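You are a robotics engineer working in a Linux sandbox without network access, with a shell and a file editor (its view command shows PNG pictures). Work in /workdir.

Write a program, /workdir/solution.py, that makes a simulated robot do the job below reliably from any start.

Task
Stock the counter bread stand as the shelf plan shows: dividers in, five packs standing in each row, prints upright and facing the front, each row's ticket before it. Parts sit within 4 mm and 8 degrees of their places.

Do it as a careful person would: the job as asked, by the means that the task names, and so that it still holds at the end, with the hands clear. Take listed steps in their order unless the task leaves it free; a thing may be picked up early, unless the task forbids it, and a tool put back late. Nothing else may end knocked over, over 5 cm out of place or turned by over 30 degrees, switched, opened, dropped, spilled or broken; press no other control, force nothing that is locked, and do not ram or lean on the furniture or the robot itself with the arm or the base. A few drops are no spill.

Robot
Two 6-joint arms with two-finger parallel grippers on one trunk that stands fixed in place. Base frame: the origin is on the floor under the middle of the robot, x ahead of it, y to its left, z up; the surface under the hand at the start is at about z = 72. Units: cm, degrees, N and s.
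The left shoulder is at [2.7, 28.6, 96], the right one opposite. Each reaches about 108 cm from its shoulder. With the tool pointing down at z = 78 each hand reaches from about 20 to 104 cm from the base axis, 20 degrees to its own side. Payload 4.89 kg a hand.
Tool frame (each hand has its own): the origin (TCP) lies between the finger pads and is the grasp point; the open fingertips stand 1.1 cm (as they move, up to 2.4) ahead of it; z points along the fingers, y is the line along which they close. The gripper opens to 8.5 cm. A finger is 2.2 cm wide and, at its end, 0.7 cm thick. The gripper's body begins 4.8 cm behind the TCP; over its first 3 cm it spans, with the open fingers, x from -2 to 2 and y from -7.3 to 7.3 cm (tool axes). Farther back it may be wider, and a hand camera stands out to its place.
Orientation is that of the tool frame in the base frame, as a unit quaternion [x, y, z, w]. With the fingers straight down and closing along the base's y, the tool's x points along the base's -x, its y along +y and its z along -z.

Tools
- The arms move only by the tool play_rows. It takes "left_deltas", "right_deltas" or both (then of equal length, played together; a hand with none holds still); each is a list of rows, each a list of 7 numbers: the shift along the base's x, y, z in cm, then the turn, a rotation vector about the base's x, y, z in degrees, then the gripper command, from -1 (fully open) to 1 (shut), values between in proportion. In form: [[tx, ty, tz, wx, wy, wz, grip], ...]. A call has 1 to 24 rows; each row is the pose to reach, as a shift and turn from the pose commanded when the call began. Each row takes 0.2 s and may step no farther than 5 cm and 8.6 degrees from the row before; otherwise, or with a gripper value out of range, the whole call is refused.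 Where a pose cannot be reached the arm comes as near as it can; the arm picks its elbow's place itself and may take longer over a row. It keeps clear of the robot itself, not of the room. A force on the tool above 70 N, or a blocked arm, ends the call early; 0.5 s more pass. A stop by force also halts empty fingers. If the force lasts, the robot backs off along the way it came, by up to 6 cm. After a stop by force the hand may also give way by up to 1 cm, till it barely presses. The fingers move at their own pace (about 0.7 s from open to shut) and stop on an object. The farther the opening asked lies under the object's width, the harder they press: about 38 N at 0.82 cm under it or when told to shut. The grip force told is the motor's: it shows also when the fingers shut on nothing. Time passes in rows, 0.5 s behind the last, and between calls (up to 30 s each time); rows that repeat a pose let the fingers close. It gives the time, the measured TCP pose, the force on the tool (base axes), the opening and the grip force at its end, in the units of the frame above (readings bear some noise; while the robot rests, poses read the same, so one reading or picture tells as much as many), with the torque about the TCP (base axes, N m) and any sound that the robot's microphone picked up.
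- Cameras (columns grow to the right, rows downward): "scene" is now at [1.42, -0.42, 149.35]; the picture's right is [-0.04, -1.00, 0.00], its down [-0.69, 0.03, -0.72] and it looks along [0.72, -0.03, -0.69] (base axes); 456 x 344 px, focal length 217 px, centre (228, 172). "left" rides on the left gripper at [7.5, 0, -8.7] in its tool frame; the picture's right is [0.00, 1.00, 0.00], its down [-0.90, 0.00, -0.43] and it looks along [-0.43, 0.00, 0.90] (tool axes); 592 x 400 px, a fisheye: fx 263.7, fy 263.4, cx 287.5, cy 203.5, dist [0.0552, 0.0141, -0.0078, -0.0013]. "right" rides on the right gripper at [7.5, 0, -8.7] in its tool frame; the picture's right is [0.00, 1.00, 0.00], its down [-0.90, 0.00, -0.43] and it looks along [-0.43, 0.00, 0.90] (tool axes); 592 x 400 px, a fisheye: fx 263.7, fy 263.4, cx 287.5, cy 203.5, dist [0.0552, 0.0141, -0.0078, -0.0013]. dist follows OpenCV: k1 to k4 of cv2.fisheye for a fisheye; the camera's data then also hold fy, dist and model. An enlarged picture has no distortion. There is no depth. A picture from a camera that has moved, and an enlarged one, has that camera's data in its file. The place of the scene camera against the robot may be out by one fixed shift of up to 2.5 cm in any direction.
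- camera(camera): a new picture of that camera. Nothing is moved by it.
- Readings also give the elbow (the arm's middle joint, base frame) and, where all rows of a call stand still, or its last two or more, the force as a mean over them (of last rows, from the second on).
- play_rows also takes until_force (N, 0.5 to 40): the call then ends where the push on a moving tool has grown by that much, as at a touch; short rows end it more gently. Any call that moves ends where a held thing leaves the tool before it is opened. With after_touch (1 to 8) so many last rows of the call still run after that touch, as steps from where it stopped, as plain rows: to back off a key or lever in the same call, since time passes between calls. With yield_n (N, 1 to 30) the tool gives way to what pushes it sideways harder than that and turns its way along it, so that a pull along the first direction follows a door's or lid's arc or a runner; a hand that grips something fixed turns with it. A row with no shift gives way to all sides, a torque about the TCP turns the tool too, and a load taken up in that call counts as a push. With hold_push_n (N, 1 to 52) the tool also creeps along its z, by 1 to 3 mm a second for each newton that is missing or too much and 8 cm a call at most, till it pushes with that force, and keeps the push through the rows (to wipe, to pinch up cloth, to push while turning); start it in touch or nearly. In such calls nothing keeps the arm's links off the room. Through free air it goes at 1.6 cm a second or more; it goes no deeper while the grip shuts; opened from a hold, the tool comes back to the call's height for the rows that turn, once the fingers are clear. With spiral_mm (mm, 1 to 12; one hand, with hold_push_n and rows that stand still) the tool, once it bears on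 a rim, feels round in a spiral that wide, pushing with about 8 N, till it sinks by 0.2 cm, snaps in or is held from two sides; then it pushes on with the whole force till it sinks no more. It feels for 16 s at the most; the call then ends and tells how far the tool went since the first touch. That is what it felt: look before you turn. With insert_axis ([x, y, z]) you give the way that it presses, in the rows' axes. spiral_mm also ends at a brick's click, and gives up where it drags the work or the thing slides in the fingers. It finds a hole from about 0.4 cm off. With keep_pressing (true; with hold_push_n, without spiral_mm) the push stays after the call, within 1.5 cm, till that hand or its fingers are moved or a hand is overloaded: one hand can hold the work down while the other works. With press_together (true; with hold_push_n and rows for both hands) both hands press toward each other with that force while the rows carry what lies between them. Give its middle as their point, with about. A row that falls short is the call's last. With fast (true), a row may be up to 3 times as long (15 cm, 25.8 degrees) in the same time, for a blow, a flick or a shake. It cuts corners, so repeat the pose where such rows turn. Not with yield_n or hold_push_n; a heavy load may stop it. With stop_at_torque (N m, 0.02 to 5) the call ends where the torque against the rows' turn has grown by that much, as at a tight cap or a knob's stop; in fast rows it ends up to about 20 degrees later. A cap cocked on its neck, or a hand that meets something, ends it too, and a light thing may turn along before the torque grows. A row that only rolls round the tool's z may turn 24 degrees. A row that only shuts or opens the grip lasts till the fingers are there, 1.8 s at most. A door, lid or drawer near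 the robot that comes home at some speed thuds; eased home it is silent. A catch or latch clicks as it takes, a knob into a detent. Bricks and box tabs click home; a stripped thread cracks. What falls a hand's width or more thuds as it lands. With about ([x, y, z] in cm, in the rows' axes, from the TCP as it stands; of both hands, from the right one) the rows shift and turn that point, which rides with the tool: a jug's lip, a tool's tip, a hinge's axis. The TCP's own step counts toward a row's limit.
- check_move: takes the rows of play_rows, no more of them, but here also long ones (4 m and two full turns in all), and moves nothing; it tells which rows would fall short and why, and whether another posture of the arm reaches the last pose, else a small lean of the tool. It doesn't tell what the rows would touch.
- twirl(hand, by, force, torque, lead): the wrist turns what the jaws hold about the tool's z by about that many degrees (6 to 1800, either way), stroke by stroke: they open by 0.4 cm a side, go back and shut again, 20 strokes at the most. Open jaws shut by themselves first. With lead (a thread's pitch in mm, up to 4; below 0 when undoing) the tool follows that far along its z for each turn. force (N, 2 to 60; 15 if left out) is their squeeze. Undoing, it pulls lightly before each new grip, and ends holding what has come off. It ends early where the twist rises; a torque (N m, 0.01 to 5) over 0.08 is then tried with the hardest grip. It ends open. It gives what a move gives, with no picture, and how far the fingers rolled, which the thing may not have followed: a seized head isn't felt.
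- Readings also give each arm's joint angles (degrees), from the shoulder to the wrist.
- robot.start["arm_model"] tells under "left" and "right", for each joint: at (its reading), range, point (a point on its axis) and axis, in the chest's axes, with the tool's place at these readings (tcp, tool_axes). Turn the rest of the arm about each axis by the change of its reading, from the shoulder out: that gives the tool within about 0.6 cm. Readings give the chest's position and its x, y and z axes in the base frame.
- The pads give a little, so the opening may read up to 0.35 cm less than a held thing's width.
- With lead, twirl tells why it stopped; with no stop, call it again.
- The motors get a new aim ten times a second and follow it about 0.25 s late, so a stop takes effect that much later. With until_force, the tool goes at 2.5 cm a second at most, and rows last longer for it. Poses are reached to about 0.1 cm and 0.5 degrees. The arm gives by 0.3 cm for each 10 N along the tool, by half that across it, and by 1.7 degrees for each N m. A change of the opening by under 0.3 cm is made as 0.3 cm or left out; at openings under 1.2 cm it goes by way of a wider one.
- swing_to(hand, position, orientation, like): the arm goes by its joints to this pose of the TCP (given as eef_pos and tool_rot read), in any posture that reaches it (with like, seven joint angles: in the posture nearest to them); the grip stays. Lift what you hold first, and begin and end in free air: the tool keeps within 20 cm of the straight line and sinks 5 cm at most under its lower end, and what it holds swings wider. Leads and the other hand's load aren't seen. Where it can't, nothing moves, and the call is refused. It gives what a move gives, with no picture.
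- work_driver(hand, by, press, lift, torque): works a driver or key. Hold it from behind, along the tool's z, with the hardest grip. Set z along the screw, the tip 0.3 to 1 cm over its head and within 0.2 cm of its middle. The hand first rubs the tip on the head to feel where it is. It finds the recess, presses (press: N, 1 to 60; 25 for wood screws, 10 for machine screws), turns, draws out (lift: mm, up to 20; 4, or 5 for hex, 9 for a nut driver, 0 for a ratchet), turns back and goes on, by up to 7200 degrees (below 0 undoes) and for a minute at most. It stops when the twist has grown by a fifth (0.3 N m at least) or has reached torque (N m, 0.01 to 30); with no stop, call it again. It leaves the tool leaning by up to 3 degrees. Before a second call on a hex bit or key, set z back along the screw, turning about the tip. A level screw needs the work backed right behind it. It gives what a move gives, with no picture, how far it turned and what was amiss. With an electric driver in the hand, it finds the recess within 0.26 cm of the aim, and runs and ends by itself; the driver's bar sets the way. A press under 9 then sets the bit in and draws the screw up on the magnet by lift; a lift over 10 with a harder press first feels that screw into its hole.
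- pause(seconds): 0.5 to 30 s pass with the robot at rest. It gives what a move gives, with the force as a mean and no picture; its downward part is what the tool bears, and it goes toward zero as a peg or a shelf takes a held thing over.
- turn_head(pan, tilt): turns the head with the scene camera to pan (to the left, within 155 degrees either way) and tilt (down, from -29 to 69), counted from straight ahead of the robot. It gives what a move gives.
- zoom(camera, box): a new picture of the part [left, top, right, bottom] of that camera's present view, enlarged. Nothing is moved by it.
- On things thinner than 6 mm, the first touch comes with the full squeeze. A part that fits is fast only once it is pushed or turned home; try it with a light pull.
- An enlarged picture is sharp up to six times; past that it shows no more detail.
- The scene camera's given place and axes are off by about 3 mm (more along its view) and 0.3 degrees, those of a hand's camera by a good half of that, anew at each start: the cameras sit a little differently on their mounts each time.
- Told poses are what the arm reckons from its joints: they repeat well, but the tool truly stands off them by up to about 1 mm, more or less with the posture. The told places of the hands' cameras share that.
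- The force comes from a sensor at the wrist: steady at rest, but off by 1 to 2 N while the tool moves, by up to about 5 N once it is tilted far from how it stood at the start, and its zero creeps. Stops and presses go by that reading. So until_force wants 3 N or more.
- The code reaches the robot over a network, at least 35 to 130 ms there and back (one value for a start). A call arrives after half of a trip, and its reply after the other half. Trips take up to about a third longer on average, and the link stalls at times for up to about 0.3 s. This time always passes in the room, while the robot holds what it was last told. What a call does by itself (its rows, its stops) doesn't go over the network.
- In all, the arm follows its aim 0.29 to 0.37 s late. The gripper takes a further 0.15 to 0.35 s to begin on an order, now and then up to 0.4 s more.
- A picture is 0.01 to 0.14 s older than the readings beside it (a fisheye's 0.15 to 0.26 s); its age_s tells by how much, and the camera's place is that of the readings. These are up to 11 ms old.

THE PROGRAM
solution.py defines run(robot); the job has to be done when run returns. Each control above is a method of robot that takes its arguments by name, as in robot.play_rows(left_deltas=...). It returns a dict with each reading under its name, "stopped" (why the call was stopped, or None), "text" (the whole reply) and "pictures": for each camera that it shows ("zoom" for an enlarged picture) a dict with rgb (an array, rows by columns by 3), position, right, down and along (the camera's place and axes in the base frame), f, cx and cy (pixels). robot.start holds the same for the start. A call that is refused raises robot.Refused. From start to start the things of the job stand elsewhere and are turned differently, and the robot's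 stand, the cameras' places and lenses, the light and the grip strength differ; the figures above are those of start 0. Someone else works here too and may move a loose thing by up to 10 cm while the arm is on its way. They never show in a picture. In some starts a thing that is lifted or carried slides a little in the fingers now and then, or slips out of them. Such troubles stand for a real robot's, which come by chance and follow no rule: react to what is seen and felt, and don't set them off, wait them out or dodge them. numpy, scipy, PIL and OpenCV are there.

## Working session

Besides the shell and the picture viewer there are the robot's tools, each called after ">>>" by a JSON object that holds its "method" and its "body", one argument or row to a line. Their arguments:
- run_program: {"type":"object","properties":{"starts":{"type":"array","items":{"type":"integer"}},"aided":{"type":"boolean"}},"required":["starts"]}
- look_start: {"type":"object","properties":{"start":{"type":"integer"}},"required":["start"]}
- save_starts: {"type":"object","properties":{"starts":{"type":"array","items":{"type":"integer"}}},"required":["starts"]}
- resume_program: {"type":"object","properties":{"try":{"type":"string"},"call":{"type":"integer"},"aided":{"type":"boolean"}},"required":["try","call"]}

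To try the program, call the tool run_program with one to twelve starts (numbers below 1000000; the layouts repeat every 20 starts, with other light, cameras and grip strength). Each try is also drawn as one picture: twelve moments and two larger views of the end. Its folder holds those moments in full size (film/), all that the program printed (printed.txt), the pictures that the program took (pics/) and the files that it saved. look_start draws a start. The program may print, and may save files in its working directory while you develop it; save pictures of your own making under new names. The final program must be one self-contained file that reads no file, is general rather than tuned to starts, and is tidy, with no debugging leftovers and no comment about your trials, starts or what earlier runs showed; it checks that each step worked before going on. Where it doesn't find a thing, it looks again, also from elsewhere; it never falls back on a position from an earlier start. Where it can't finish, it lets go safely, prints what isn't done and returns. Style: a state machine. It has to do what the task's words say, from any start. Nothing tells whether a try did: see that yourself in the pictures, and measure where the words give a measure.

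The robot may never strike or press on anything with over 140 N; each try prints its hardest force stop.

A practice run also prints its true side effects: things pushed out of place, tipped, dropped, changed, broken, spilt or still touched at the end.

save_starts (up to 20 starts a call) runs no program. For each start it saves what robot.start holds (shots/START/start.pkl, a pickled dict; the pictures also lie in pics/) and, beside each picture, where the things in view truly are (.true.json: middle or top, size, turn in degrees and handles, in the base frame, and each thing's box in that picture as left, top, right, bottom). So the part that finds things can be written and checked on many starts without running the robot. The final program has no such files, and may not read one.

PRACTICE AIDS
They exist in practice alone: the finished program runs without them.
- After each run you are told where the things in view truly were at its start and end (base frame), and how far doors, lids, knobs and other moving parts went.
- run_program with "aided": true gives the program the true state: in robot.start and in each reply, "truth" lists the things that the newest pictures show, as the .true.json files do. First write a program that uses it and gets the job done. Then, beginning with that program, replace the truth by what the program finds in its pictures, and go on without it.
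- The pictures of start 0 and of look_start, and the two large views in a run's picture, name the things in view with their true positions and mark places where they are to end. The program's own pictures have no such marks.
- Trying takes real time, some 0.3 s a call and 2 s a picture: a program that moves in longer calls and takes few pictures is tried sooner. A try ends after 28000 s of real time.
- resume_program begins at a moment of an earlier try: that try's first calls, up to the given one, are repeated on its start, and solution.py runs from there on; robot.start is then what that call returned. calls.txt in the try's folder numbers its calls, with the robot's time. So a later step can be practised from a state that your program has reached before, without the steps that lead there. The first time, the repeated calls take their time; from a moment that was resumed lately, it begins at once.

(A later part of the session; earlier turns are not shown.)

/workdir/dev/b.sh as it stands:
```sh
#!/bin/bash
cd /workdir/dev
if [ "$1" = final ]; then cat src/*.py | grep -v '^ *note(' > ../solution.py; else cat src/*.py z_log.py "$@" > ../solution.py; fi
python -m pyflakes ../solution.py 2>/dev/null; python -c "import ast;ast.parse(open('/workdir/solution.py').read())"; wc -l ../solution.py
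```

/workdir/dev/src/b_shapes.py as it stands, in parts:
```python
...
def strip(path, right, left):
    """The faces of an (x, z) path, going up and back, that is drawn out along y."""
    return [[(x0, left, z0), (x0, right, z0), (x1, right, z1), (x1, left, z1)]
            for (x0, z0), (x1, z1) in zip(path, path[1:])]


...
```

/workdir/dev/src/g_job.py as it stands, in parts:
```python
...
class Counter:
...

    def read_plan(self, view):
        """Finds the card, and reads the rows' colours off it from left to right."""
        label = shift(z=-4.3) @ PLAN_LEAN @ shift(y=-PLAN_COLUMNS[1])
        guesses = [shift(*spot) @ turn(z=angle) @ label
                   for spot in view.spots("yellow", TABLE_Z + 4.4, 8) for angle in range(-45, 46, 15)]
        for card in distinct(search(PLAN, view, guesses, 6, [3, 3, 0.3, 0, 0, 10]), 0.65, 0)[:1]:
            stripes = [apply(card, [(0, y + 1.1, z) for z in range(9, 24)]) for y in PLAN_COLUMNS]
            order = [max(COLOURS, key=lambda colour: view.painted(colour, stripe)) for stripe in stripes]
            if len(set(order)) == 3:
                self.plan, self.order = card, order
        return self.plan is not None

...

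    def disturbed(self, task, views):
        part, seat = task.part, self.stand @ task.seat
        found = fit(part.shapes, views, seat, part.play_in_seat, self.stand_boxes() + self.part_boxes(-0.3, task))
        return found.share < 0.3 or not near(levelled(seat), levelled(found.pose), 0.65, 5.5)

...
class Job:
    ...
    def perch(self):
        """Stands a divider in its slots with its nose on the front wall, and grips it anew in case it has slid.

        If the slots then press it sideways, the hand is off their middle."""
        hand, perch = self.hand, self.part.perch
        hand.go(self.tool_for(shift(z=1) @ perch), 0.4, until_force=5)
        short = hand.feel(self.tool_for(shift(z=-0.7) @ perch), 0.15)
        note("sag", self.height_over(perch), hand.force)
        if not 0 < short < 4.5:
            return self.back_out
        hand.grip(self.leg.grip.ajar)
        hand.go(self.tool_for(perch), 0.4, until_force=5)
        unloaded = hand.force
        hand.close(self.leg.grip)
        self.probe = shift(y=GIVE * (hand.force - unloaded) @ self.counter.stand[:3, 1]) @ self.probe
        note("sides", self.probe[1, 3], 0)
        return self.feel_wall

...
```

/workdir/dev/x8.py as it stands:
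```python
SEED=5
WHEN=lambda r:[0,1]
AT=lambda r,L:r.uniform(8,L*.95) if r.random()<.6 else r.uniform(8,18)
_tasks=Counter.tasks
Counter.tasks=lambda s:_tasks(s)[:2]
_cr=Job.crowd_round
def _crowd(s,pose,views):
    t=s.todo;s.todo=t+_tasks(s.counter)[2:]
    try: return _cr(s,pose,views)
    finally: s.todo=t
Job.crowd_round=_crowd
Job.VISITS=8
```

>>> {"method": "run_program", "body": {
  "starts": [5,6,7,9,12,14],
  "aided": true
}}

```text
start 5: the program ran to its end; ended at 176 s after 86 calls; force stops 0; side effects: none; picture: runs/037_start5/film.png
truly, at the start (base frame, cm): counter bread stand middle [69.8, -16.0, 76.0], turned -89.0 degrees; row divider middle [68.3, -59.9, 75.3], turned -97.0 degrees; row divider middle [67.8, -63.5, 75.3], turned -97.0 degrees; fresh soft roll pack middle [57.2, -45.5, 75.7], turned -89.0 degrees; fresh soft roll pack middle [62.4, -45.4, 75.7], turned -89.0 degrees; fresh soft roll pack middle [67.6, -45.3, 75.7], turned -89.0 degrees; fresh soft roll pack middle [72.8, -45.2, 75.7], turned -89.0 degrees; fresh soft roll pack middle [77.9, -45.1, 75.7], turned -90.0 degrees; soft roll ticket middle [91.4, -56.3, 75.0], turned -117.0 degrees; fresh milk roll pack middle [58.0, 25.9, 75.7], turned -67.0 degrees; fresh milk roll pack middle [62.8, 28.0, 75.7], turned -67.0 degrees; fresh milk roll pack middle [67.6, 30.0, 75.7], turned -67.0 degrees; fresh milk roll pack middle [72.4, 32.1, 75.7], turned -67.0 degrees; fresh milk roll pack middle [77.1, 34.1, 75.7], turned -68.0 degrees; milk roll ticket middle [98.3, -42.8, 75.0], turned -117.0 degrees; fresh bean roll pack middle [62.9, 14.4, 75.7], turned -67.0 degrees
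truly, at the end (base frame, cm): counter bread stand middle [69.8, -16.0, 76.0], turned -89.0 degrees; row divider middle [71.6, -9.6, 76.9], turned -89.0 degrees; row divider middle [71.8, -22.2, 76.9], turned -89.0 degrees; fresh soft roll pack middle [57.2, -45.5, 75.7], turned -89.0 degrees; fresh soft roll pack middle [62.4, -45.4, 75.7], turned -89.0 degrees; fresh soft roll pack middle [67.6, -45.3, 75.7], turned -89.0 degrees; fresh soft roll pack middle [72.8, -45.2, 75.7], turned -89.0 degrees; fresh soft roll pack middle [77.9, -45.1, 75.7], turned -90.0 degrees; soft roll ticket middle [91.4, -56.3, 75.0], turned -117.0 degrees; fresh milk roll pack middle [58.0, 25.9, 75.7], turned -67.0 degrees; fresh milk roll pack middle [62.8, 28.0, 75.7], turned -67.0 degrees; fresh milk roll pack middle [67.6, 30.0, 75.7], turned -67.0 degrees; fresh milk roll pack middle [72.4, 32.1, 75.7], turned -67.0 degrees; fresh milk roll pack middle [77.1, 34.1, 75.7], turned -68.0 degrees; milk roll ticket middle [98.3, -42.8, 75.0], turned -117.0 degrees; fresh bean roll pack middle [62.9, 14.4, 75.7], turned -67.0 degrees
The stand is stocked.

start 6: the program ran to its end; ended at 190 s after 90 calls; force stops 0; side effects: none; picture: runs/037_start6/film.png
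truly, at the start (base frame, cm): counter bread stand middle [72.2, -11.1, 76.0], turned -88.0 degrees; row divider middle [73.4, -54.4, 75.3], turned -71.0 degrees; row divider middle [74.6, -57.8, 75.3], turned -71.0 degrees; fresh soft roll pack middle [63.5, -38.8, 75.7], turned -90.0 degrees; fresh soft roll pack middle [68.7, -38.8, 75.7], turned -90.0 degrees; fresh soft roll pack middle [73.9, -38.8, 75.7], turned -90.0 degrees; fresh soft roll pack middle [79.1, -38.8, 75.7], turned -90.0 degrees; fresh soft roll pack middle [84.2, -38.8, 75.7], turned -91.0 degrees; soft roll ticket middle [92.9, -40.6, 75.0], turned -83.0 degrees; fresh milk roll pack middle [76.3, 36.0, 75.7], turned -102.0 degrees; fresh milk roll pack middle [81.4, 35.0, 75.7], turned -102.0 degrees; fresh milk roll pack middle [86.5, 34.0, 75.7], turned -101.0 degrees; fresh milk roll pack middle [91.6, 32.9, 75.7], turned -102.0 degrees; fresh milk roll pack middle [96.6, 32.0, 75.7], turned -102.0 degrees; milk roll ticket middle [91.1, -25.5, 75.0], turned -83.0 degrees; fresh bean roll pack middle [73.8, 23.7, 75.7], turned -102.0 degrees
truly, at the end (base frame, cm): counter bread stand middle [72.2, -11.1, 76.0], turned -88.0 degrees; row divider middle [74.0, -4.7, 76.9], turned -88.0 degrees; row divider middle [74.3, -17.4, 76.9], turned -88.0 degrees; fresh soft roll pack middle [63.5, -38.8, 75.7], turned -90.0 degrees; fresh soft roll pack middle [68.7, -38.8, 75.7], turned -90.0 degrees; fresh soft roll pack middle [73.9, -38.8, 75.7], turned -90.0 degrees; fresh soft roll pack middle [79.1, -38.8, 75.7], turned -90.0 degrees; fresh soft roll pack middle [84.2, -38.8, 75.7], turned -91.0 degrees; soft roll ticket middle [92.9, -40.6, 75.0], turned -83.0 degrees; fresh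 milk roll pack middle [76.3, 36.0, 75.7], turned -102.0 degrees; fresh milk roll pack middle [81.4, 35.0, 75.7], turned -102.0 degrees; fresh milk roll pack middle [86.5, 34.0, 75.7], turned -101.0 degrees; fresh milk roll pack middle [91.6, 32.9, 75.7], turned -102.0 degrees; fresh milk roll pack middle [96.6, 32.0, 75.7], turned -102.0 degrees; milk roll ticket middle [91.1, -25.5, 75.0], turned -83.0 degrees; fresh bean roll pack middle [73.8, 23.7, 75.7], turned -102.0 degrees
The stand is stocked.

start 7: the program ran to its end; ended at 188 s after 87 calls; force stops 0; side effects: none; picture: runs/037_start7/film.png
truly, at the start (base frame, cm): counter bread stand middle [70.8, -8.8, 76.0], turned -93.0 degrees; row divider middle [68.4, -53.5, 75.3], turned -70.0 degrees; row divider middle [69.6, -56.9, 75.3], turned -70.0 degrees; fresh soft roll pack middle [59.9, -40.7, 75.7], turned -88.0 degrees; fresh soft roll pack middle [65.1, -40.4, 75.7], turned -87.0 degrees; fresh soft roll pack middle [70.3, -40.1, 75.7], turned -87.0 degrees; fresh soft roll pack middle [75.5, -39.9, 75.7], turned -88.0 degrees; fresh soft roll pack middle [80.6, -39.6, 75.7], turned -88.0 degrees; soft roll ticket middle [88.4, -49.8, 75.0], turned -86.0 degrees; fresh milk roll pack middle [64.6, 37.5, 75.7], turned -98.0 degrees; fresh milk roll pack middle [69.7, 36.8, 75.7], turned -98.0 degrees; fresh milk roll pack middle [74.9, 36.1, 75.7], turned -98.0 degrees; fresh milk roll pack middle [80.0, 35.4, 75.7], turned -98.0 degrees; fresh milk roll pack middle [85.1, 34.8, 75.7], turned -99.0 degrees; milk roll ticket middle [87.3, -34.6, 75.0], turned -86.0 degrees; fresh bean roll pack middle [62.9, 25.1, 75.7], turned -98.0 degrees
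truly, at the end (base frame, cm): counter bread stand middle [70.8, -8.8, 76.0], turned -93.0 degrees; row divider middle [73.1, -2.7, 76.9], turned -93.0 degrees; row divider middle [72.3, -15.2, 76.9], turned -93.0 degrees; fresh soft roll pack middle [59.9, -40.7, 75.7], turned -88.0 degrees; fresh soft roll pack middle [65.1, -40.4, 75.7], turned -87.0 degrees; fresh soft roll pack middle [70.3, -40.1, 75.7], turned -87.0 degrees; fresh soft roll pack middle [75.5, -39.9, 75.7], turned -88.0 degrees; fresh soft roll pack middle [80.6, -39.6, 75.7], turned -88.0 degrees; soft roll ticket middle [88.4, -49.8, 75.0], turned -86.0 degrees; fresh milk roll pack middle [64.6, 37.5, 75.7], turned -98.0 degrees; fresh milk roll pack middle [69.7, 36.8, 75.7], turned -98.0 degrees; fresh milk roll pack middle [74.9, 36.1, 75.7], turned -98.0 degrees; fresh milk roll pack middle [80.0, 35.4, 75.7], turned -98.0 degrees; fresh milk roll pack middle [85.1, 34.8, 75.7], turned -99.0 degrees; milk roll ticket middle [87.3, -34.6, 75.0], turned -86.0 degrees; fresh bean roll pack middle [62.9, 25.1, 75.7], turned -98.0 degrees
The stand is stocked.

start 9: the program ran to its end; ended at 179 s after 85 calls; force stops 0; side effects: none; picture: runs/037_start9/film.png
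truly, at the start (base frame, cm): counter bread stand middle [71.9, -9.7, 76.0], turned -97.0 degrees; row divider middle [64.6, -49.4, 75.3], turned -100.0 degrees; row divider middle [63.9, -52.9, 75.3], turned -100.0 degrees; fresh soft roll pack middle [52.5, -39.0, 75.7], turned -91.0 degrees; fresh soft roll pack middle [57.7, -39.1, 75.7], turned -91.0 degrees; fresh soft roll pack middle [62.9, -39.2, 75.7], turned -91.0 degrees; fresh soft roll pack middle [68.1, -39.2, 75.7], turned -91.0 degrees; fresh soft roll pack middle [73.2, -39.3, 75.7], turned -92.0 degrees; soft roll ticket middle [92.3, -51.2, 75.0], turned -71.0 degrees; fresh milk roll pack middle [63.7, 32.5, 75.7], turned -81.0 degrees; fresh milk roll pack middle [68.8, 33.3, 75.7], turned -81.0 degrees; fresh milk roll pack middle [73.9, 34.1, 75.7], turned -81.0 degrees; fresh milk roll pack middle [79.1, 34.9, 75.7], turned -81.0 degrees; fresh milk roll pack middle [84.1, 35.8, 75.7], turned -82.0 degrees; milk roll ticket middle [87.3, -36.9, 75.0], turned -71.0 degrees; fresh bean roll pack middle [65.6, 20.1, 75.7], turned -81.0 degrees
truly, at the end (base frame, cm): counter bread stand middle [71.9, -9.7, 76.0], turned -97.0 degrees; row divider middle [74.6, -3.7, 76.9], turned -98.0 degrees; row divider middle [73.0, -16.2, 76.9], turned -97.0 degrees; fresh soft roll pack middle [52.5, -39.0, 75.7], turned -91.0 degrees; fresh soft roll pack middle [57.7, -39.1, 75.7], turned -91.0 degrees; fresh soft roll pack middle [62.9, -39.2, 75.7], turned -91.0 degrees; fresh soft roll pack middle [68.1, -39.2, 75.7], turned -91.0 degrees; fresh soft roll pack middle [73.2, -39.3, 75.7], turned -92.0 degrees; soft roll ticket middle [92.3, -51.2, 75.0], turned -71.0 degrees; fresh milk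 roll pack middle [63.7, 32.5, 75.7], turned -81.0 degrees; fresh milk roll pack middle [68.8, 33.3, 75.7], turned -81.0 degrees; fresh milk roll pack middle [73.9, 34.1, 75.7], turned -81.0 degrees; fresh milk roll pack middle [79.1, 34.9, 75.7], turned -81.0 degrees; fresh milk roll pack middle [84.1, 35.8, 75.7], turned -82.0 degrees; milk roll ticket middle [87.3, -36.9, 75.0], turned -71.0 degrees; fresh bean roll pack middle [65.6, 20.1, 75.7], turned -81.0 degrees
The stand is stocked.

start 12: the program ran to its end; ended at 176 s after 85 calls; force stops 0; side effects: none; picture: runs/037_start12/film.png
truly, at the start (base frame, cm): counter bread stand middle [76.5, 1.0, 76.0], turned -90.0 degrees; row divider middle [71.3, -41.3, 75.3], turned -108.0 degrees; row divider middle [70.2, -44.8, 75.3], turned -108.0 degrees; fresh soft roll pack middle [58.0, -26.3, 75.7], turned -96.0 degrees; fresh soft roll pack middle [63.2, -26.9, 75.7], turned -96.0 degrees; fresh soft roll pack middle [68.4, -27.4, 75.7], turned -96.0 degrees; fresh soft roll pack middle [73.5, -27.9, 75.7], turned -96.0 degrees; fresh soft roll pack middle [78.6, -28.4, 75.7], turned -97.0 degrees; soft roll ticket middle [86.6, -42.1, 75.0], turned -96.0 degrees; fresh milk roll pack middle [65.0, 42.2, 75.7], turned -72.0 degrees; fresh milk roll pack middle [69.9, 43.8, 75.7], turned -72.0 degrees; fresh milk roll pack middle [74.9, 45.4, 75.7], turned -72.0 degrees; fresh milk roll pack middle [79.8, 47.1, 75.7], turned -72.0 degrees; fresh milk roll pack middle [84.6, 48.7, 75.7], turned -72.0 degrees; milk roll ticket middle [88.2, -27.0, 75.0], turned -96.0 degrees; fresh bean roll pack middle [68.9, 30.3, 75.7], turned -72.0 degrees
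truly, at the end (base frame, cm): counter bread stand middle [76.5, 1.0, 76.0], turned -90.0 degrees; row divider middle [78.4, 7.3, 76.9], turned -90.0 degrees; row divider middle [78.4, -5.3, 76.9], turned -90.0 degrees; fresh soft roll pack middle [58.0, -26.3, 75.7], turned -96.0 degrees; fresh soft roll pack middle [63.2, -26.9, 75.7], turned -96.0 degrees; fresh soft roll pack middle [68.4, -27.4, 75.7], turned -96.0 degrees; fresh soft roll pack middle [73.5, -27.9, 75.7], turned -96.0 degrees; fresh soft roll pack middle [78.6, -28.4, 75.7], turned -97.0 degrees; soft roll ticket middle [86.6, -42.1, 75.0], turned -96.0 degrees; fresh milk roll pack middle [65.0, 42.2, 75.7], turned -72.0 degrees; fresh milk roll pack middle [69.9, 43.8, 75.7], turned -72.0 degrees; fresh milk roll pack middle [74.9, 45.4, 75.7], turned -72.0 degrees; fresh milk roll pack middle [79.8, 47.1, 75.7], turned -72.0 degrees; fresh milk roll pack middle [84.6, 48.7, 75.7], turned -72.0 degrees; milk roll ticket middle [88.2, -27.0, 75.0], turned -96.0 degrees; fresh bean roll pack middle [68.9, 30.3, 75.7], turned -72.0 degrees
The stand is stocked.

start 14: the program ran to its end; ended at 180 s after 85 calls; force stops 0; side effects: none; picture: runs/037_start14/film.png
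truly, at the start (base frame, cm): counter bread stand middle [72.4, 1.0, 76.0], turned -95.0 degrees; row divider middle [73.6, -42.6, 75.3], turned -73.0 degrees; row divider middle [74.6, -46.0, 75.3], turned -73.0 degrees; fresh soft roll pack middle [60.9, -29.9, 75.7], turned -91.0 degrees; fresh soft roll pack middle [66.1, -29.9, 75.7], turned -91.0 degrees; fresh soft roll pack middle [71.3, -29.9, 75.7], turned -91.0 degrees; fresh soft roll pack middle [76.5, -29.9, 75.7], turned -91.0 degrees; fresh soft roll pack middle [81.6, -29.9, 75.7], turned -91.0 degrees; soft roll ticket middle [96.0, -43.8, 75.0], turned -99.0 degrees; fresh milk roll pack middle [74.5, 47.5, 75.7], turned -108.0 degrees; fresh milk roll pack middle [79.4, 46.0, 75.7], turned -108.0 degrees; fresh milk roll pack middle [84.4, 44.4, 75.7], turned -108.0 degrees; fresh milk roll pack middle [89.4, 42.8, 75.7], turned -108.0 degrees; fresh milk roll pack middle [94.2, 41.3, 75.7], turned -108.0 degrees; milk roll ticket middle [98.5, -28.8, 75.0], turned -99.0 degrees; fresh bean roll pack middle [70.7, 35.6, 75.7], turned -108.0 degrees
truly, at the end (base frame, cm): counter bread stand middle [72.4, 1.0, 76.0], turned -95.0 degrees; row divider middle [74.9, 7.1, 76.9], turned -95.0 degrees; row divider middle [73.8, -5.5, 76.9], turned -95.0 degrees; fresh soft roll pack middle [60.9, -29.9, 75.7], turned -91.0 degrees; fresh soft roll pack middle [66.1, -29.9, 75.7], turned -91.0 degrees; fresh soft roll pack middle [71.3, -29.9, 75.7], turned -91.0 degrees; fresh soft roll pack middle [76.5, -29.9, 75.7], turned -91.0 degrees; fresh soft roll pack middle [81.6, -29.9, 75.7], turned -91.0 degrees; soft roll ticket middle [96.0, -43.8, 75.0], turned -99.0 degrees; fresh milk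 roll pack middle [74.5, 47.5, 75.7], turned -108.0 degrees; fresh milk roll pack middle [79.4, 46.0, 75.7], turned -108.0 degrees; fresh milk roll pack middle [84.4, 44.4, 75.7], turned -108.0 degrees; fresh milk roll pack middle [89.4, 42.8, 75.7], turned -108.0 degrees; fresh milk roll pack middle [94.2, 41.3, 75.7], turned -108.0 degrees; milk roll ticket middle [98.5, -28.8, 75.0], turned -99.0 degrees; fresh bean roll pack middle [70.7, 35.6, 75.7], turned -108.0 degrees
The stand is stocked.
```

```bash
cd /workdir/dev; python s.py 037; grep -h "sides\|  in \|wall " ../runs/037*/res.txt | grep -v call | cut -c1-50 | paste - - - | cut -c1-130; sed -i 's/\[0,1\]/[18,19]/' x8.py; ./b.sh x_drop.py x8.py
```

```text
037_start12 find 1 appr 2 grasp 2 lean 14 16 |
037_start14 find 1 appr 2 grasp 2 lean 14 16 |
037_start5 find 1 appr 2 grasp 2 lean 14 16 |
037_start6 find 2 appr 2 grasp 2 lean 14 16 |
037_start7 find 1 appr 2 grasp 2 lean 14 16 |
037_start9 find 1 appr 2 grasp 2 lean 14 16 |
   sides 0.02 0	   wall 0.18 [-0.6  0.2 -0.5]	   in [ 0.02 -0.02 -0.03] [-1.   0.4  4.2] TRUE [1
   sides 0.12 0	   wall 0.28 [-0.8  0.7 -0.5]	   in [-0.03  0.   -0.05] [-2.5 -0.4  5.6] TRUE [ 
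   sides 0.04 0	   wall 0.04 [-0.5  0.  -0.6]	   in [ 0.01 -0.01 -0.02] [-1.8 -0.9  5. ] TRUE [1
   sides 0.06 0	   wall 0.2 [-0.9 -0.1 -0.2]	   in [-0.02  0.01 -0.04] [-0.9 -0.8  5. ] TRUE [ 
   sides 0.04 0	   wall 0.13 [-1.2  0.2  0. ]	   in [-0.02  0.06 -0.01] [-1.5 -0.7  4.2] TRUE [1
   sides 0.2 0	   wall 0.01 [-0.5 -0.8 -0.2]	   in [-0.03 -0.07 -0.04] [-3.  -4.6  5.7] TRUE [ 
   sides -0.03 0	   wall 0.05 [-0.2  0.  -0.6]	   in [-0.    0.   -0.09] [-1.1 -0.2  5. ] TRUE [1
   sides -0.11 0	   wall 0.27 [-0.7  0.1 -0.9]	   in [-0.02  0.03  0.02] [-2.6  1.9  9.3] TRUE [ 
   sides 0.08 0	   wall 0.29 [-1.1  0.2  0.4]	   in [-0.02 -0.03 -0.03] [-0.7 -0.6  4.1] TRUE [1
   sides 0.08 0	   wall 0.14 [-1.1  0.   0.1]	   in [-0.02  0.05 -0.03] [-1.9 -1.   7. ] TRUE [ 
   sides -0.03 0	   wall 0.22 [ 0.   0.2 -0.5]	   in [-0.01  0.01 -0.01] [-2.3 -0.1  6.8] TRUE [1
   sides 0.0 0	   wall 0.14 [-0.5  0.6 -0.4]	   in [-0.01  0.    0.01] [-1.9 -0.3  7.4] TRUE [ 
2041 ../solution.py
```

>>> {"method": "run_program", "body": {
  "starts": [5,6,7,9,12],
  "aided": true
}}

```text
start 5: the program ran to its end; ended at 488 s after 232 calls; force stops 0; side effects: none; picture: runs/038_start5/film.png
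truly, at the start (base frame, cm): counter bread stand middle [69.8, -16.0, 76.0], turned -89.0 degrees; row divider middle [68.3, -59.9, 75.3], turned -97.0 degrees; row divider middle [67.8, -63.5, 75.3], turned -97.0 degrees; fresh soft roll pack middle [57.2, -45.5, 75.7], turned -89.0 degrees; fresh soft roll pack middle [62.4, -45.4, 75.7], turned -89.0 degrees; fresh soft roll pack middle [67.6, -45.3, 75.7], turned -89.0 degrees; fresh soft roll pack middle [72.8, -45.2, 75.7], turned -89.0 degrees; fresh soft roll pack middle [77.9, -45.1, 75.7], turned -90.0 degrees; soft roll ticket middle [91.4, -56.3, 75.0], turned -117.0 degrees; fresh milk roll pack middle [58.0, 25.9, 75.7], turned -67.0 degrees; fresh milk roll pack middle [62.8, 28.0, 75.7], turned -67.0 degrees; fresh milk roll pack middle [67.6, 30.0, 75.7], turned -67.0 degrees; fresh milk roll pack middle [72.4, 32.1, 75.7], turned -67.0 degrees; fresh milk roll pack middle [77.1, 34.1, 75.7], turned -68.0 degrees; milk roll ticket middle [98.3, -42.8, 75.0], turned -117.0 degrees; fresh bean roll pack middle [62.9, 14.4, 75.7], turned -67.0 degrees
truly, at the end (base frame, cm): counter bread stand middle [69.8, -16.0, 76.0], turned -89.0 degrees; row divider middle [70.4, -37.0, 73.9], turned 91.0 degrees; row divider middle [71.6, -9.6, 76.9], turned -89.0 degrees; fresh soft roll pack middle [57.2, -45.5, 75.7], turned -90.0 degrees; fresh soft roll pack middle [62.4, -45.4, 75.7], turned -90.0 degrees; fresh soft roll pack middle [67.6, -45.3, 75.7], turned -90.0 degrees; fresh soft roll pack middle [72.8, -45.2, 75.7], turned -90.0 degrees; fresh soft roll pack middle [77.9, -45.1, 75.7], turned -90.0 degrees; soft roll ticket middle [91.4, -56.3, 75.0], turned -117.0 degrees; fresh milk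 roll pack middle [58.0, 25.9, 75.7], turned -67.0 degrees; fresh milk roll pack middle [62.8, 28.0, 75.7], turned -67.0 degrees; fresh milk roll pack middle [67.6, 30.0, 75.7], turned -67.0 degrees; fresh milk roll pack middle [72.4, 32.1, 75.7], turned -67.0 degrees; fresh milk roll pack middle [77.1, 34.1, 75.7], turned -68.0 degrees; milk roll ticket middle [98.3, -42.8, 75.0], turned -117.0 degrees; fresh bean roll pack middle [62.9, 14.4, 75.7], turned -67.0 degrees
Trouble: a divider is not to be found.
Not done: divider.

start 6: the program ran to its end; ended at 664 s after 249 calls; force stops 0; side effects: none; picture: runs/038_start6/film.png
truly, at the start (base frame, cm): counter bread stand middle [72.2, -11.1, 76.0], turned -88.0 degrees; row divider middle [73.4, -54.4, 75.3], turned -71.0 degrees; row divider middle [74.6, -57.8, 75.3], turned -71.0 degrees; fresh soft roll pack middle [63.5, -38.8, 75.7], turned -90.0 degrees; fresh soft roll pack middle [68.7, -38.8, 75.7], turned -90.0 degrees; fresh soft roll pack middle [73.9, -38.8, 75.7], turned -90.0 degrees; fresh soft roll pack middle [79.1, -38.8, 75.7], turned -90.0 degrees; fresh soft roll pack middle [84.2, -38.8, 75.7], turned -91.0 degrees; soft roll ticket middle [92.9, -40.6, 75.0], turned -83.0 degrees; fresh milk roll pack middle [76.3, 36.0, 75.7], turned -102.0 degrees; fresh milk roll pack middle [81.4, 35.0, 75.7], turned -102.0 degrees; fresh milk roll pack middle [86.5, 34.0, 75.7], turned -101.0 degrees; fresh milk roll pack middle [91.6, 32.9, 75.7], turned -102.0 degrees; fresh milk roll pack middle [96.6, 32.0, 75.7], turned -102.0 degrees; milk roll ticket middle [91.1, -25.5, 75.0], turned -83.0 degrees; fresh bean roll pack middle [73.8, 23.7, 75.7], turned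 -102.0 degrees
truly, at the end (base frame, cm): counter bread stand middle [72.2, -11.1, 76.0], turned -88.0 degrees; row divider middle [74.0, -4.8, 76.9], turned -88.0 degrees; row divider middle [74.3, -17.3, 76.9], turned -88.0 degrees; fresh soft roll pack middle [63.7, -38.2, 75.7], turned -90.0 degrees; fresh soft roll pack middle [68.2, -38.2, 75.7], turned -89.0 degrees; fresh soft roll pack middle [74.1, -38.4, 75.7], turned -90.0 degrees; fresh soft roll pack middle [79.3, -38.1, 75.7], turned -90.0 degrees; fresh soft roll pack middle [84.4, -38.1, 75.7], turned -90.0 degrees; soft roll ticket middle [92.9, -40.6, 75.0], turned -83.0 degrees; fresh milk roll pack middle [76.3, 36.0, 75.7], turned -102.0 degrees; fresh milk roll pack middle [81.4, 35.0, 75.7], turned -102.0 degrees; fresh milk roll pack middle [86.5, 34.0, 75.7], turned -101.0 degrees; fresh milk roll pack middle [91.6, 32.9, 75.7], turned -102.0 degrees; fresh milk roll pack middle [96.6, 32.0, 75.7], turned -102.0 degrees; milk roll ticket middle [91.1, -25.5, 75.0], turned -83.0 degrees; fresh bean roll pack middle [73.8, 23.7, 75.7], turned -102.0 degrees
The stand is stocked.

start 7: the program ran to its end; ended at 761 s after 278 calls; force stops 0; side effects: none; picture: runs/038_start7/film.png
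truly, at the start (base frame, cm): counter bread stand middle [70.8, -8.8, 76.0], turned -93.0 degrees; row divider middle [68.4, -53.5, 75.3], turned -70.0 degrees; row divider middle [69.6, -56.9, 75.3], turned -70.0 degrees; fresh soft roll pack middle [59.9, -40.7, 75.7], turned -88.0 degrees; fresh soft roll pack middle [65.1, -40.4, 75.7], turned -87.0 degrees; fresh soft roll pack middle [70.3, -40.1, 75.7], turned -87.0 degrees; fresh soft roll pack middle [75.5, -39.9, 75.7], turned -88.0 degrees; fresh soft roll pack middle [80.6, -39.6, 75.7], turned -88.0 degrees; soft roll ticket middle [88.4, -49.8, 75.0], turned -86.0 degrees; fresh milk roll pack middle [64.6, 37.5, 75.7], turned -98.0 degrees; fresh milk roll pack middle [69.7, 36.8, 75.7], turned -98.0 degrees; fresh milk roll pack middle [74.9, 36.1, 75.7], turned -98.0 degrees; fresh milk roll pack middle [80.0, 35.4, 75.7], turned -98.0 degrees; fresh milk roll pack middle [85.1, 34.8, 75.7], turned -99.0 degrees; milk roll ticket middle [87.3, -34.6, 75.0], turned -86.0 degrees; fresh bean roll pack middle [62.9, 25.1, 75.7], turned -98.0 degrees
truly, at the end (base frame, cm): counter bread stand middle [70.8, -8.8, 76.0], turned -93.0 degrees; row divider middle [73.1, -2.6, 76.9], turned -93.0 degrees; row divider middle [72.3, -15.2, 76.9], turned 87.0 degrees; fresh soft roll pack middle [59.7, -42.0, 75.7], turned -85.0 degrees; fresh soft roll pack middle [64.3, -41.9, 75.7], turned -84.0 degrees; fresh soft roll pack middle [70.0, -41.0, 75.7], turned -85.0 degrees; fresh soft roll pack middle [75.2, -40.6, 75.7], turned -86.0 degrees; fresh soft roll pack middle [80.3, -40.1, 75.7], turned -87.0 degrees; soft roll ticket middle [88.4, -49.8, 75.0], turned -86.0 degrees; fresh milk roll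 pack middle [64.6, 37.5, 75.7], turned -98.0 degrees; fresh milk roll pack middle [69.7, 36.8, 75.7], turned -98.0 degrees; fresh milk roll pack middle [74.9, 36.1, 75.7], turned -98.0 degrees; fresh milk roll pack middle [80.0, 35.4, 75.7], turned -98.0 degrees; fresh milk roll pack middle [85.1, 34.8, 75.7], turned -99.0 degrees; milk roll ticket middle [87.3, -34.6, 75.0], turned -86.0 degrees; fresh bean roll pack middle [62.9, 25.1, 75.7], turned -98.0 degrees
The stand is stocked.

start 9: the program ran to its end; ended at 392 s after 160 calls; force stops 0; side effects: none; picture: runs/038_start9/film.png
truly, at the start (base frame, cm): counter bread stand middle [71.9, -9.7, 76.0], turned -97.0 degrees; row divider middle [64.6, -49.4, 75.3], turned -100.0 degrees; row divider middle [63.9, -52.9, 75.3], turned -100.0 degrees; fresh soft roll pack middle [52.5, -39.0, 75.7], turned -91.0 degrees; fresh soft roll pack middle [57.7, -39.1, 75.7], turned -91.0 degrees; fresh soft roll pack middle [62.9, -39.2, 75.7], turned -91.0 degrees; fresh soft roll pack middle [68.1, -39.2, 75.7], turned -91.0 degrees; fresh soft roll pack middle [73.2, -39.3, 75.7], turned -92.0 degrees; soft roll ticket middle [92.3, -51.2, 75.0], turned -71.0 degrees; fresh milk roll pack middle [63.7, 32.5, 75.7], turned -81.0 degrees; fresh milk roll pack middle [68.8, 33.3, 75.7], turned -81.0 degrees; fresh milk roll pack middle [73.9, 34.1, 75.7], turned -81.0 degrees; fresh milk roll pack middle [79.1, 34.9, 75.7], turned -81.0 degrees; fresh milk roll pack middle [84.1, 35.8, 75.7], turned -82.0 degrees; milk roll ticket middle [87.3, -36.9, 75.0], turned -71.0 degrees; fresh bean roll pack middle [65.6, 20.1, 75.7], turned -81.0 degrees
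truly, at the end (base frame, cm): counter bread stand middle [71.9, -9.7, 76.0], turned -97.0 degrees; row divider middle [74.6, -3.8, 76.9], turned 83.0 degrees; row divider middle [73.0, -16.2, 76.9], turned -97.0 degrees; fresh soft roll pack middle [52.5, -39.0, 75.7], turned -91.0 degrees; fresh soft roll pack middle [57.7, -39.1, 75.7], turned -91.0 degrees; fresh soft roll pack middle [63.0, -39.4, 75.7], turned -92.0 degrees; fresh soft roll pack middle [68.1, -39.3, 75.7], turned -92.0 degrees; fresh soft roll pack middle [73.2, -39.3, 75.7], turned -92.0 degrees; soft roll ticket middle [92.3, -51.2, 75.0], turned -71.0 degrees; fresh milk roll pack middle [63.7, 32.5, 75.7], turned -81.0 degrees; fresh milk roll pack middle [68.8, 33.3, 75.7], turned -81.0 degrees; fresh milk roll pack middle [73.9, 34.1, 75.7], turned -81.0 degrees; fresh milk roll pack middle [79.1, 34.9, 75.7], turned -81.0 degrees; fresh milk roll pack middle [84.1, 35.8, 75.7], turned -82.0 degrees; milk roll ticket middle [87.3, -36.9, 75.0], turned -71.0 degrees; fresh bean roll pack middle [65.6, 20.1, 75.7], turned -81.0 degrees
The stand is stocked.

start 12: the program ran to its end; ended at 393 s after 152 calls; force stops 0; side effects: none; picture: runs/038_start12/film.png
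truly, at the start (base frame, cm): counter bread stand middle [76.5, 1.0, 76.0], turned -90.0 degrees; row divider middle [71.3, -41.3, 75.3], turned -108.0 degrees; row divider middle [70.2, -44.8, 75.3], turned -108.0 degrees; fresh soft roll pack middle [58.0, -26.3, 75.7], turned -96.0 degrees; fresh soft roll pack middle [63.2, -26.9, 75.7], turned -96.0 degrees; fresh soft roll pack middle [68.4, -27.4, 75.7], turned -96.0 degrees; fresh soft roll pack middle [73.5, -27.9, 75.7], turned -96.0 degrees; fresh soft roll pack middle [78.6, -28.4, 75.7], turned -97.0 degrees; soft roll ticket middle [86.6, -42.1, 75.0], turned -96.0 degrees; fresh milk roll pack middle [65.0, 42.2, 75.7], turned -72.0 degrees; fresh milk roll pack middle [69.9, 43.8, 75.7], turned -72.0 degrees; fresh milk roll pack middle [74.9, 45.4, 75.7], turned -72.0 degrees; fresh milk roll pack middle [79.8, 47.1, 75.7], turned -72.0 degrees; fresh milk roll pack middle [84.6, 48.7, 75.7], turned -72.0 degrees; milk roll ticket middle [88.2, -27.0, 75.0], turned -96.0 degrees; fresh bean roll pack middle [68.9, 30.3, 75.7], turned -72.0 degrees
truly, at the end (base frame, cm): counter bread stand middle [76.5, 1.0, 76.0], turned -90.0 degrees; row divider middle [67.2, -34.1, 72.1], turned 86.0 degrees; row divider middle [70.2, -44.8, 75.3], turned -107.0 degrees; fresh soft roll pack middle [58.0, -24.3, 75.7], turned -96.0 degrees; fresh soft roll pack middle [63.2, -24.6, 75.7], turned -96.0 degrees; fresh soft roll pack middle [68.3, -25.3, 75.7], turned -96.0 degrees; fresh soft roll pack middle [73.5, -25.7, 75.7], turned -96.0 degrees; fresh soft roll pack middle [78.6, -26.1, 75.7], turned -96.0 degrees; soft roll ticket middle [86.6, -42.1, 75.0], turned -96.0 degrees; fresh milk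 roll pack middle [65.0, 42.2, 75.7], turned -72.0 degrees; fresh milk roll pack middle [69.9, 43.8, 75.7], turned -72.0 degrees; fresh milk roll pack middle [74.9, 45.4, 75.7], turned -72.0 degrees; fresh milk roll pack middle [79.8, 47.1, 75.7], turned -72.0 degrees; fresh milk roll pack middle [84.6, 48.7, 75.7], turned -72.0 degrees; milk roll ticket middle [88.2, -27.0, 75.0], turned -96.0 degrees; fresh bean roll pack middle [68.9, 30.3, 75.7], turned -72.0 degrees
Trouble: the step 'approach' does not succeed.
Not done: divider, divider.
```

```bash
cd /workdir/dev; cat > k.py <<'E'
# compact log: k.py RUN [from to]
import sys,re,glob
for d in sorted(glob.glob('/workdir/runs/%s/res.txt'%sys.argv[1])):
    o=[d.split('/')[3]];lo,hi=(map(int,sys.argv[2:4]) if len(sys.argv)>2 else (0,1e9));call=0
    for l in open(d):
        w=l.split()
        if l[0]!=' ' and 'call' in w: call=int(w[w.index('call')+1])
        if not lo<=call<=hi: continue
        if l[0]!=' ':
            if w[0] in('prepare','survey','read_plan','true_up','choose','judge','enter','real','feel_wall','release','aim') or (w[0]=='END' and 'divider' not in l): continue
            o.append(l.strip() if w[0]=='END' else ('\n' if w[0] in('approach','lost') else '')+w[0]+('@%d'%call if w[0] in('approach','lost') else ''))
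        elif w[0]=='view': v=w[1]
        elif w[0]=='part':
            m=re.match(r' +part (\w+ ?[a-z]*) (\S+) at \[(.*?)\] roll,lean \[(.*?)\] yaw (\S+)(?: err \[(.*?)\].*tilt (\d+))?',l)
            f=lambda s,n=0:','.join('%.*f'%(n,float(x)) for x in s.split())
            o.append('{v%s %s (%s) r%s y%s%s}'%(v,f(m[2],1),f(m[3]),f(m[4]),f(m[5]),' e%.1f t%s'%(sum(float(x)**2 for x in m[6].split())**.5,m[7]) if m[6] else ''))
        elif w[0] in('leg','seize','drag','DROP','sag','wall','THUD','revised','disturbed'): o.append('<'+re.sub(r' +',' ',' '.join(w[:6 if w[0] in('leg','drag','revised','disturbed') else 4 if w[0]=='seize' else 2]))+'>')
    print(*o)
E
python k.py '038*' | cut -c1-420
```

```text
038_start12 find 
approach@34 <leg right 0 0.92 0.0 0> {v9 1.0 (-5,-42,3) r0,-0 y-18 e0.1 t0} grasp <seize 0.0 0.29 31.7> carry <DROP 12.36> 
lost@44 trace {v12 52.3 (-5,-38,0) r-1,142 y-7 e0.5 t90} {v15 50.9 (-5,-38,0) r85,-0 y-5 e0.2 t90} 
approach@57 drag <drag 44.29 206.0 [-2.6 1.5] 0.2> trace {v18 45.0 (-6,-37,0) r3,131 y-3 e0.2 t90} 
approach@71 drag <drag 47.19 223.33 [-2.6 1.5] 0.19> trace {v21 44.2 (-8,-37,0) r2,-133 y-8 e0.2 t90} 
approach@85 drag <drag 45.37 212.0 [2.6 1.5] 0.14> trace {v24 43.0 (-6,-36,0) r7,-135 y168 e0.4 t90} 
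approach@99 <leg right 14 27.3 0.0 105.33> grasp trace {v27 43.8 (-6,-36,0) r-1,133 y174 e0.2 t90} 
approach@110 drag <drag 54.3 265.67 [-2.6 1.5] 0.15> trace {v30 45.0 (-8,-36,-0) r4,130 y-2 e0.2 t90} 
approach@124 <leg right 19 44.59 -0.45 207.67> grasp trace {v33 45.6 (-8,-36,-0) r1,132 y-5 e0.2 t90} 
approach@135 drag <drag 45.32 200.0 [-2.6 1.5] 0.23> trace {v36 43.2 (-9,-35,0) r-85,-3 y171 e0.2 t90} give_up inspect finish END divider (-9.3 -35.1 0.1 y176 t90) (-6.3 -45.8 3.3 y-17 t0)
038_start5 find 
approach@35 <leg right 0 0.5 0.0 0> {v9 1.0 (-2,-44,3) r0,0 y-8 e0.1 t0} grasp <seize 0.0 0.29 19.8> carry <DROP 26.01> 
lost@45 trace {v12 24.0 (-14,-12,4) r6,-153 y-102} {v15 21.5 (-17,-9,9) r-1,-168 y90} find 
approach@70 <leg right 0 0.54 0.0 0> {v19 1.0 (-3,-48,3) r-0,0 y-8 e0.2 t0} grasp <seize 0.0 0.29 20.3> carry align {v20 0.7 (2,0,14) r0,0 y0 e0.1 t0} perch <sag -0.0> <wall 0.01> insert verify {v21 1.0 (2,6,5) r-0,0 y0 e0.1 t0} tick_off find find {v31 19.9 (-10,-39,0) r-87,6 y6} {v34 24.3 (-10,-39,0) r36,-108 y138} {v37 20.5 (-10,31,7) r-14,-136 y152} {v50 21.6 (-15,-38,6) r36,-108 y50} {v53 19.4 (-15,-10,5) r52,-1 
038_start6 find 
approach@35 <leg right 0 0.5 0.0 0> {v9 1.0 (0,-43,3) r0,0 y17 e0.2 t0} grasp <seize 0.0 0.28 22.0> carry <DROP 16.29> 
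lost@45 trace {v12 42.5 (-1,-37,1) r-72,1 y-0 e0.5 t90} {v15 40.9 (-1,-37,0) r1,136 y-1 e0.1 t90} 
approach@58 drag <drag 45.77 213.33 [2.6 1.5] 0.17> trace {v18 35.7 (1,-36,1) r-68,5 y3 e0.7 t90} 
approach@72 drag <drag 12.66 14.67 [ 2.6 -1.5]> trace {v21 62.1 (4,-38,0) r-7,124 y-8 e0.2 t90} 
approach@87 drag <drag 14.72 28.67 [3. 0.] 0.13> trace {v24 61.8 (7,-38,0) r-0,129 y-2 e0.2 t90} 
approach@101 <leg right 10 9.55 0.0 0.0> grasp <seize 0.53 4.72 0.0> trace {v27 62.2 (7,-37,0) r-81,-47 y119 e0.2 t90} 
approach@117 <leg right 16 9.49 0.0 0.0> grasp <seize 0.41 5.0 17.6> carry check_offer {v30 21.9 (-13,32,27) r20,-124 y105} take_over <seize 0.0 0.32 22.2> carry align {v31 0.7 (2,0,14) r-0,0 y-1 e0.2 t180} perch <sag 0.13> <wall -0.09> insert verify {v32 1.0 (2,6,5) r-0,0 y0 e0.0 t180} tick_off find 
approach@165 <leg right 0 0.4 0.0 0> {v34 1.0 (1,-47,3) r0,0 y17 e0.2 t0} grasp <seize 0.0 0.28 22.1> carry <THUD call> <DROP 14.71> 
lost@175 trace {v37 54.2 (-0,-37,0) r84,1 y176} 
approach@181 drag <drag 23.29 72.33 [ 2.6 -1.5]> trace {v40 61.0 (2,-38,0) r-89,-11 y-16} 
approach@195 <leg right 18 11.08 0.45 0.0> grasp <seize 0.42 5.0 16.4> carry check_offer {v43 22.6 (-12,32,26) r36,47 y105} {v46 22.8 (-19,39,21) r50,-38 y21} take_over <seize 0.0 0.32 22.2> carry align {v47 0.7 (2,0,14) r0,0 y-0} perch <sag -0.0> <wall 0.06> insert verify {v48 1.0 (2,-6,5) r-0,0 y0 e0.1 t0} tick_off inspect finish END divider (2.0 6.2 4.9 y0 t180) (1.9 -6.3 4.9 y0 t0)
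038_start7 find 
approach@36 <leg right 0 0.51 0.0 0> {v9 1.0 (0,-45,3) r0,-0 y23 e0.1 t0} grasp <seize 0.0 0.28 15.6> carry <THUD call> <DROP 29.85> 
lost@46 trace {v12 30.2 (0,-22,1) r5,146 y-174 e0.9 t90} {v15 40.0 (0,-22,0) r-84,-10 y167 e0.3 t90} 
approach@59 drag <drag 38.15 168.0 [-3. 0.] 0.22> trace {v18 46.7 (-3,-22,0) r81,-45 y-122 e0.1 t90} 
approach@73 drag <drag 22.72 76.33 [-3. 0.] 0.1> trace {v21 52.6 (-6,-22,0) r24,-116 y-22 e0.1 t90} 
approach@87 <leg right 19 9.57 0.0 0.0> grasp <seize 0.43 5.0 4.6> carry 
lost@95 trace {v24 54.2 (-6,-22,0) r67,-73 y-84 e0.1 t90} {v27 56.9 (-6,-22,0) r51,-92 y-57 e0.1 t90} 
approach@108 <leg right 19 9.53 0.0 0.0> grasp <seize 0.43 5.0 5.1> carry check_offer {v30 16.0 (-14,24,25) r-57,9 y119} take_over <seize 0.0 0.32 16.1> carry align {v31 0.7 (2,0,14) r0,-0 y-0 e0.1 t179} perch <sag 0.17> <wall 0.04> insert verify {v32 1.0 (2,6,5) r-0,0 y0 e0.1 t180} tick_off 
approach@150 <leg right 0 0.42 0.0 0> {v33 1.0 (2,-48,3) r0,0 y24 e0.1 t0} grasp <seize 0.0 0.28 15.8> carry <DROP 27.77> 
lost@161 trace {v36 45.9 (-2,-22,0) r-83,9 y11 e0.3 t90} 
approach@167 drag <drag 27.31 99.67 [-3. 0.] 0.17> trace {v39 55.9 (-5,-22,0) r-88,-9 y170 e0.1 t90} 
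approach@181 <leg left 19 10.01 0.0 0.0> grasp <seize 0.43 4.88 2.6> carry 
lost@191 trace {v42 62.2 (-5,-23,0) r-87,23 y31 e0.1 t90} {v45 56.8 (-5,-23,0) r-88,10 y15 e0.1 t90} 
approach@206 <leg left 16 10.08 0.0 0.0> grasp <seize 0.48 5.0 4.5> carry 
lost@217 trace {v48 64.2 (-14,-22,0) r13,-122 y157 e0.2 t90} {v51 65.2 (-14,-22,0) r85,-28 y-155 e0.2 t90} 
approach@231 <leg left 13 9.97 0.0 0.0> grasp <seize 0.0 5.0 3.9> carry check_offer {v54 22.6 (-11,7,25) r20,-133 y-118} take_over <seize 0.0 0.32 16.1> carry align {v55 0.7 (2,0,14) r0,0 y0 e0.2 t0} perch <sag 0.01> <wall -0.08> insert verify {v56 0.9 (2,-6,5) r-0,0 y0 e0.1 t0} tick_off inspect finish END divider (2.0 6.3 4.9 y0 t180) (1.8 -6.3 4.9 y-180 t0)
038_start9 find 
approach@34 <leg right 0 0.46 0.0 0> {v9 1.0 (-2,-40,3) r0,0 y-2 e0.0 t0} grasp <seize 0.0 0.27 34.1> carry <DROP 15.71> 
lost@44 trace {v12 57.5 (-1,-29,7) r-31,110 y145 e0.1 t89} 
approach@50 <leg right 8 9.49 0.0 0.0> grasp <seize 0.4 4.99 17.7> carry check_offer {v15 24.6 (-14,6,29) r5,-159 y-97} {v18 23.0 (-19,1,25) r-13,145 y75} take_over <seize 0.0 0.31 33.9> carry align {v19 0.8 (2,0,14) r-0,-0 y0 e0.1 t179} perch <sag 0.01> <wall 0.03> insert verify {v20 1.0 (2,6,5) r-0,-0 y0 e0.1 t180} tick_off 
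approach@99 <leg right 0 0.37 0.0 0> {v21 1.0 (-2,-44,3) r0,0 y-2 e0.1 t0} grasp <seize 0.0 0.27 33.9> carry <DROP 36.32> 
lost@110 trace {v24 64.8 (-1,-13,4) r57,-83 y-79 e0.1 t90} 
approach@116 <leg left 17 10.1 0.0 0.0> grasp <seize 0.0 4.99 17.5> carry check_offer {v27 15.9 (-16,27,30) r0,-179 y-90} take_over <seize 0.0 0.31 33.9> carry align {v28 0.6 (2,0,14) r-0,0 y-0 e0.1 t180} perch <sag 0.06> <wall 0.06> insert verify {v29 1.0 (2,-6,5) r0,0 y0 e0.1 t180} tick_off inspect finish END divider (2.0 6.2 4.9 y180 t180) (1.9 -6.3 4.9 y0 t180)
```

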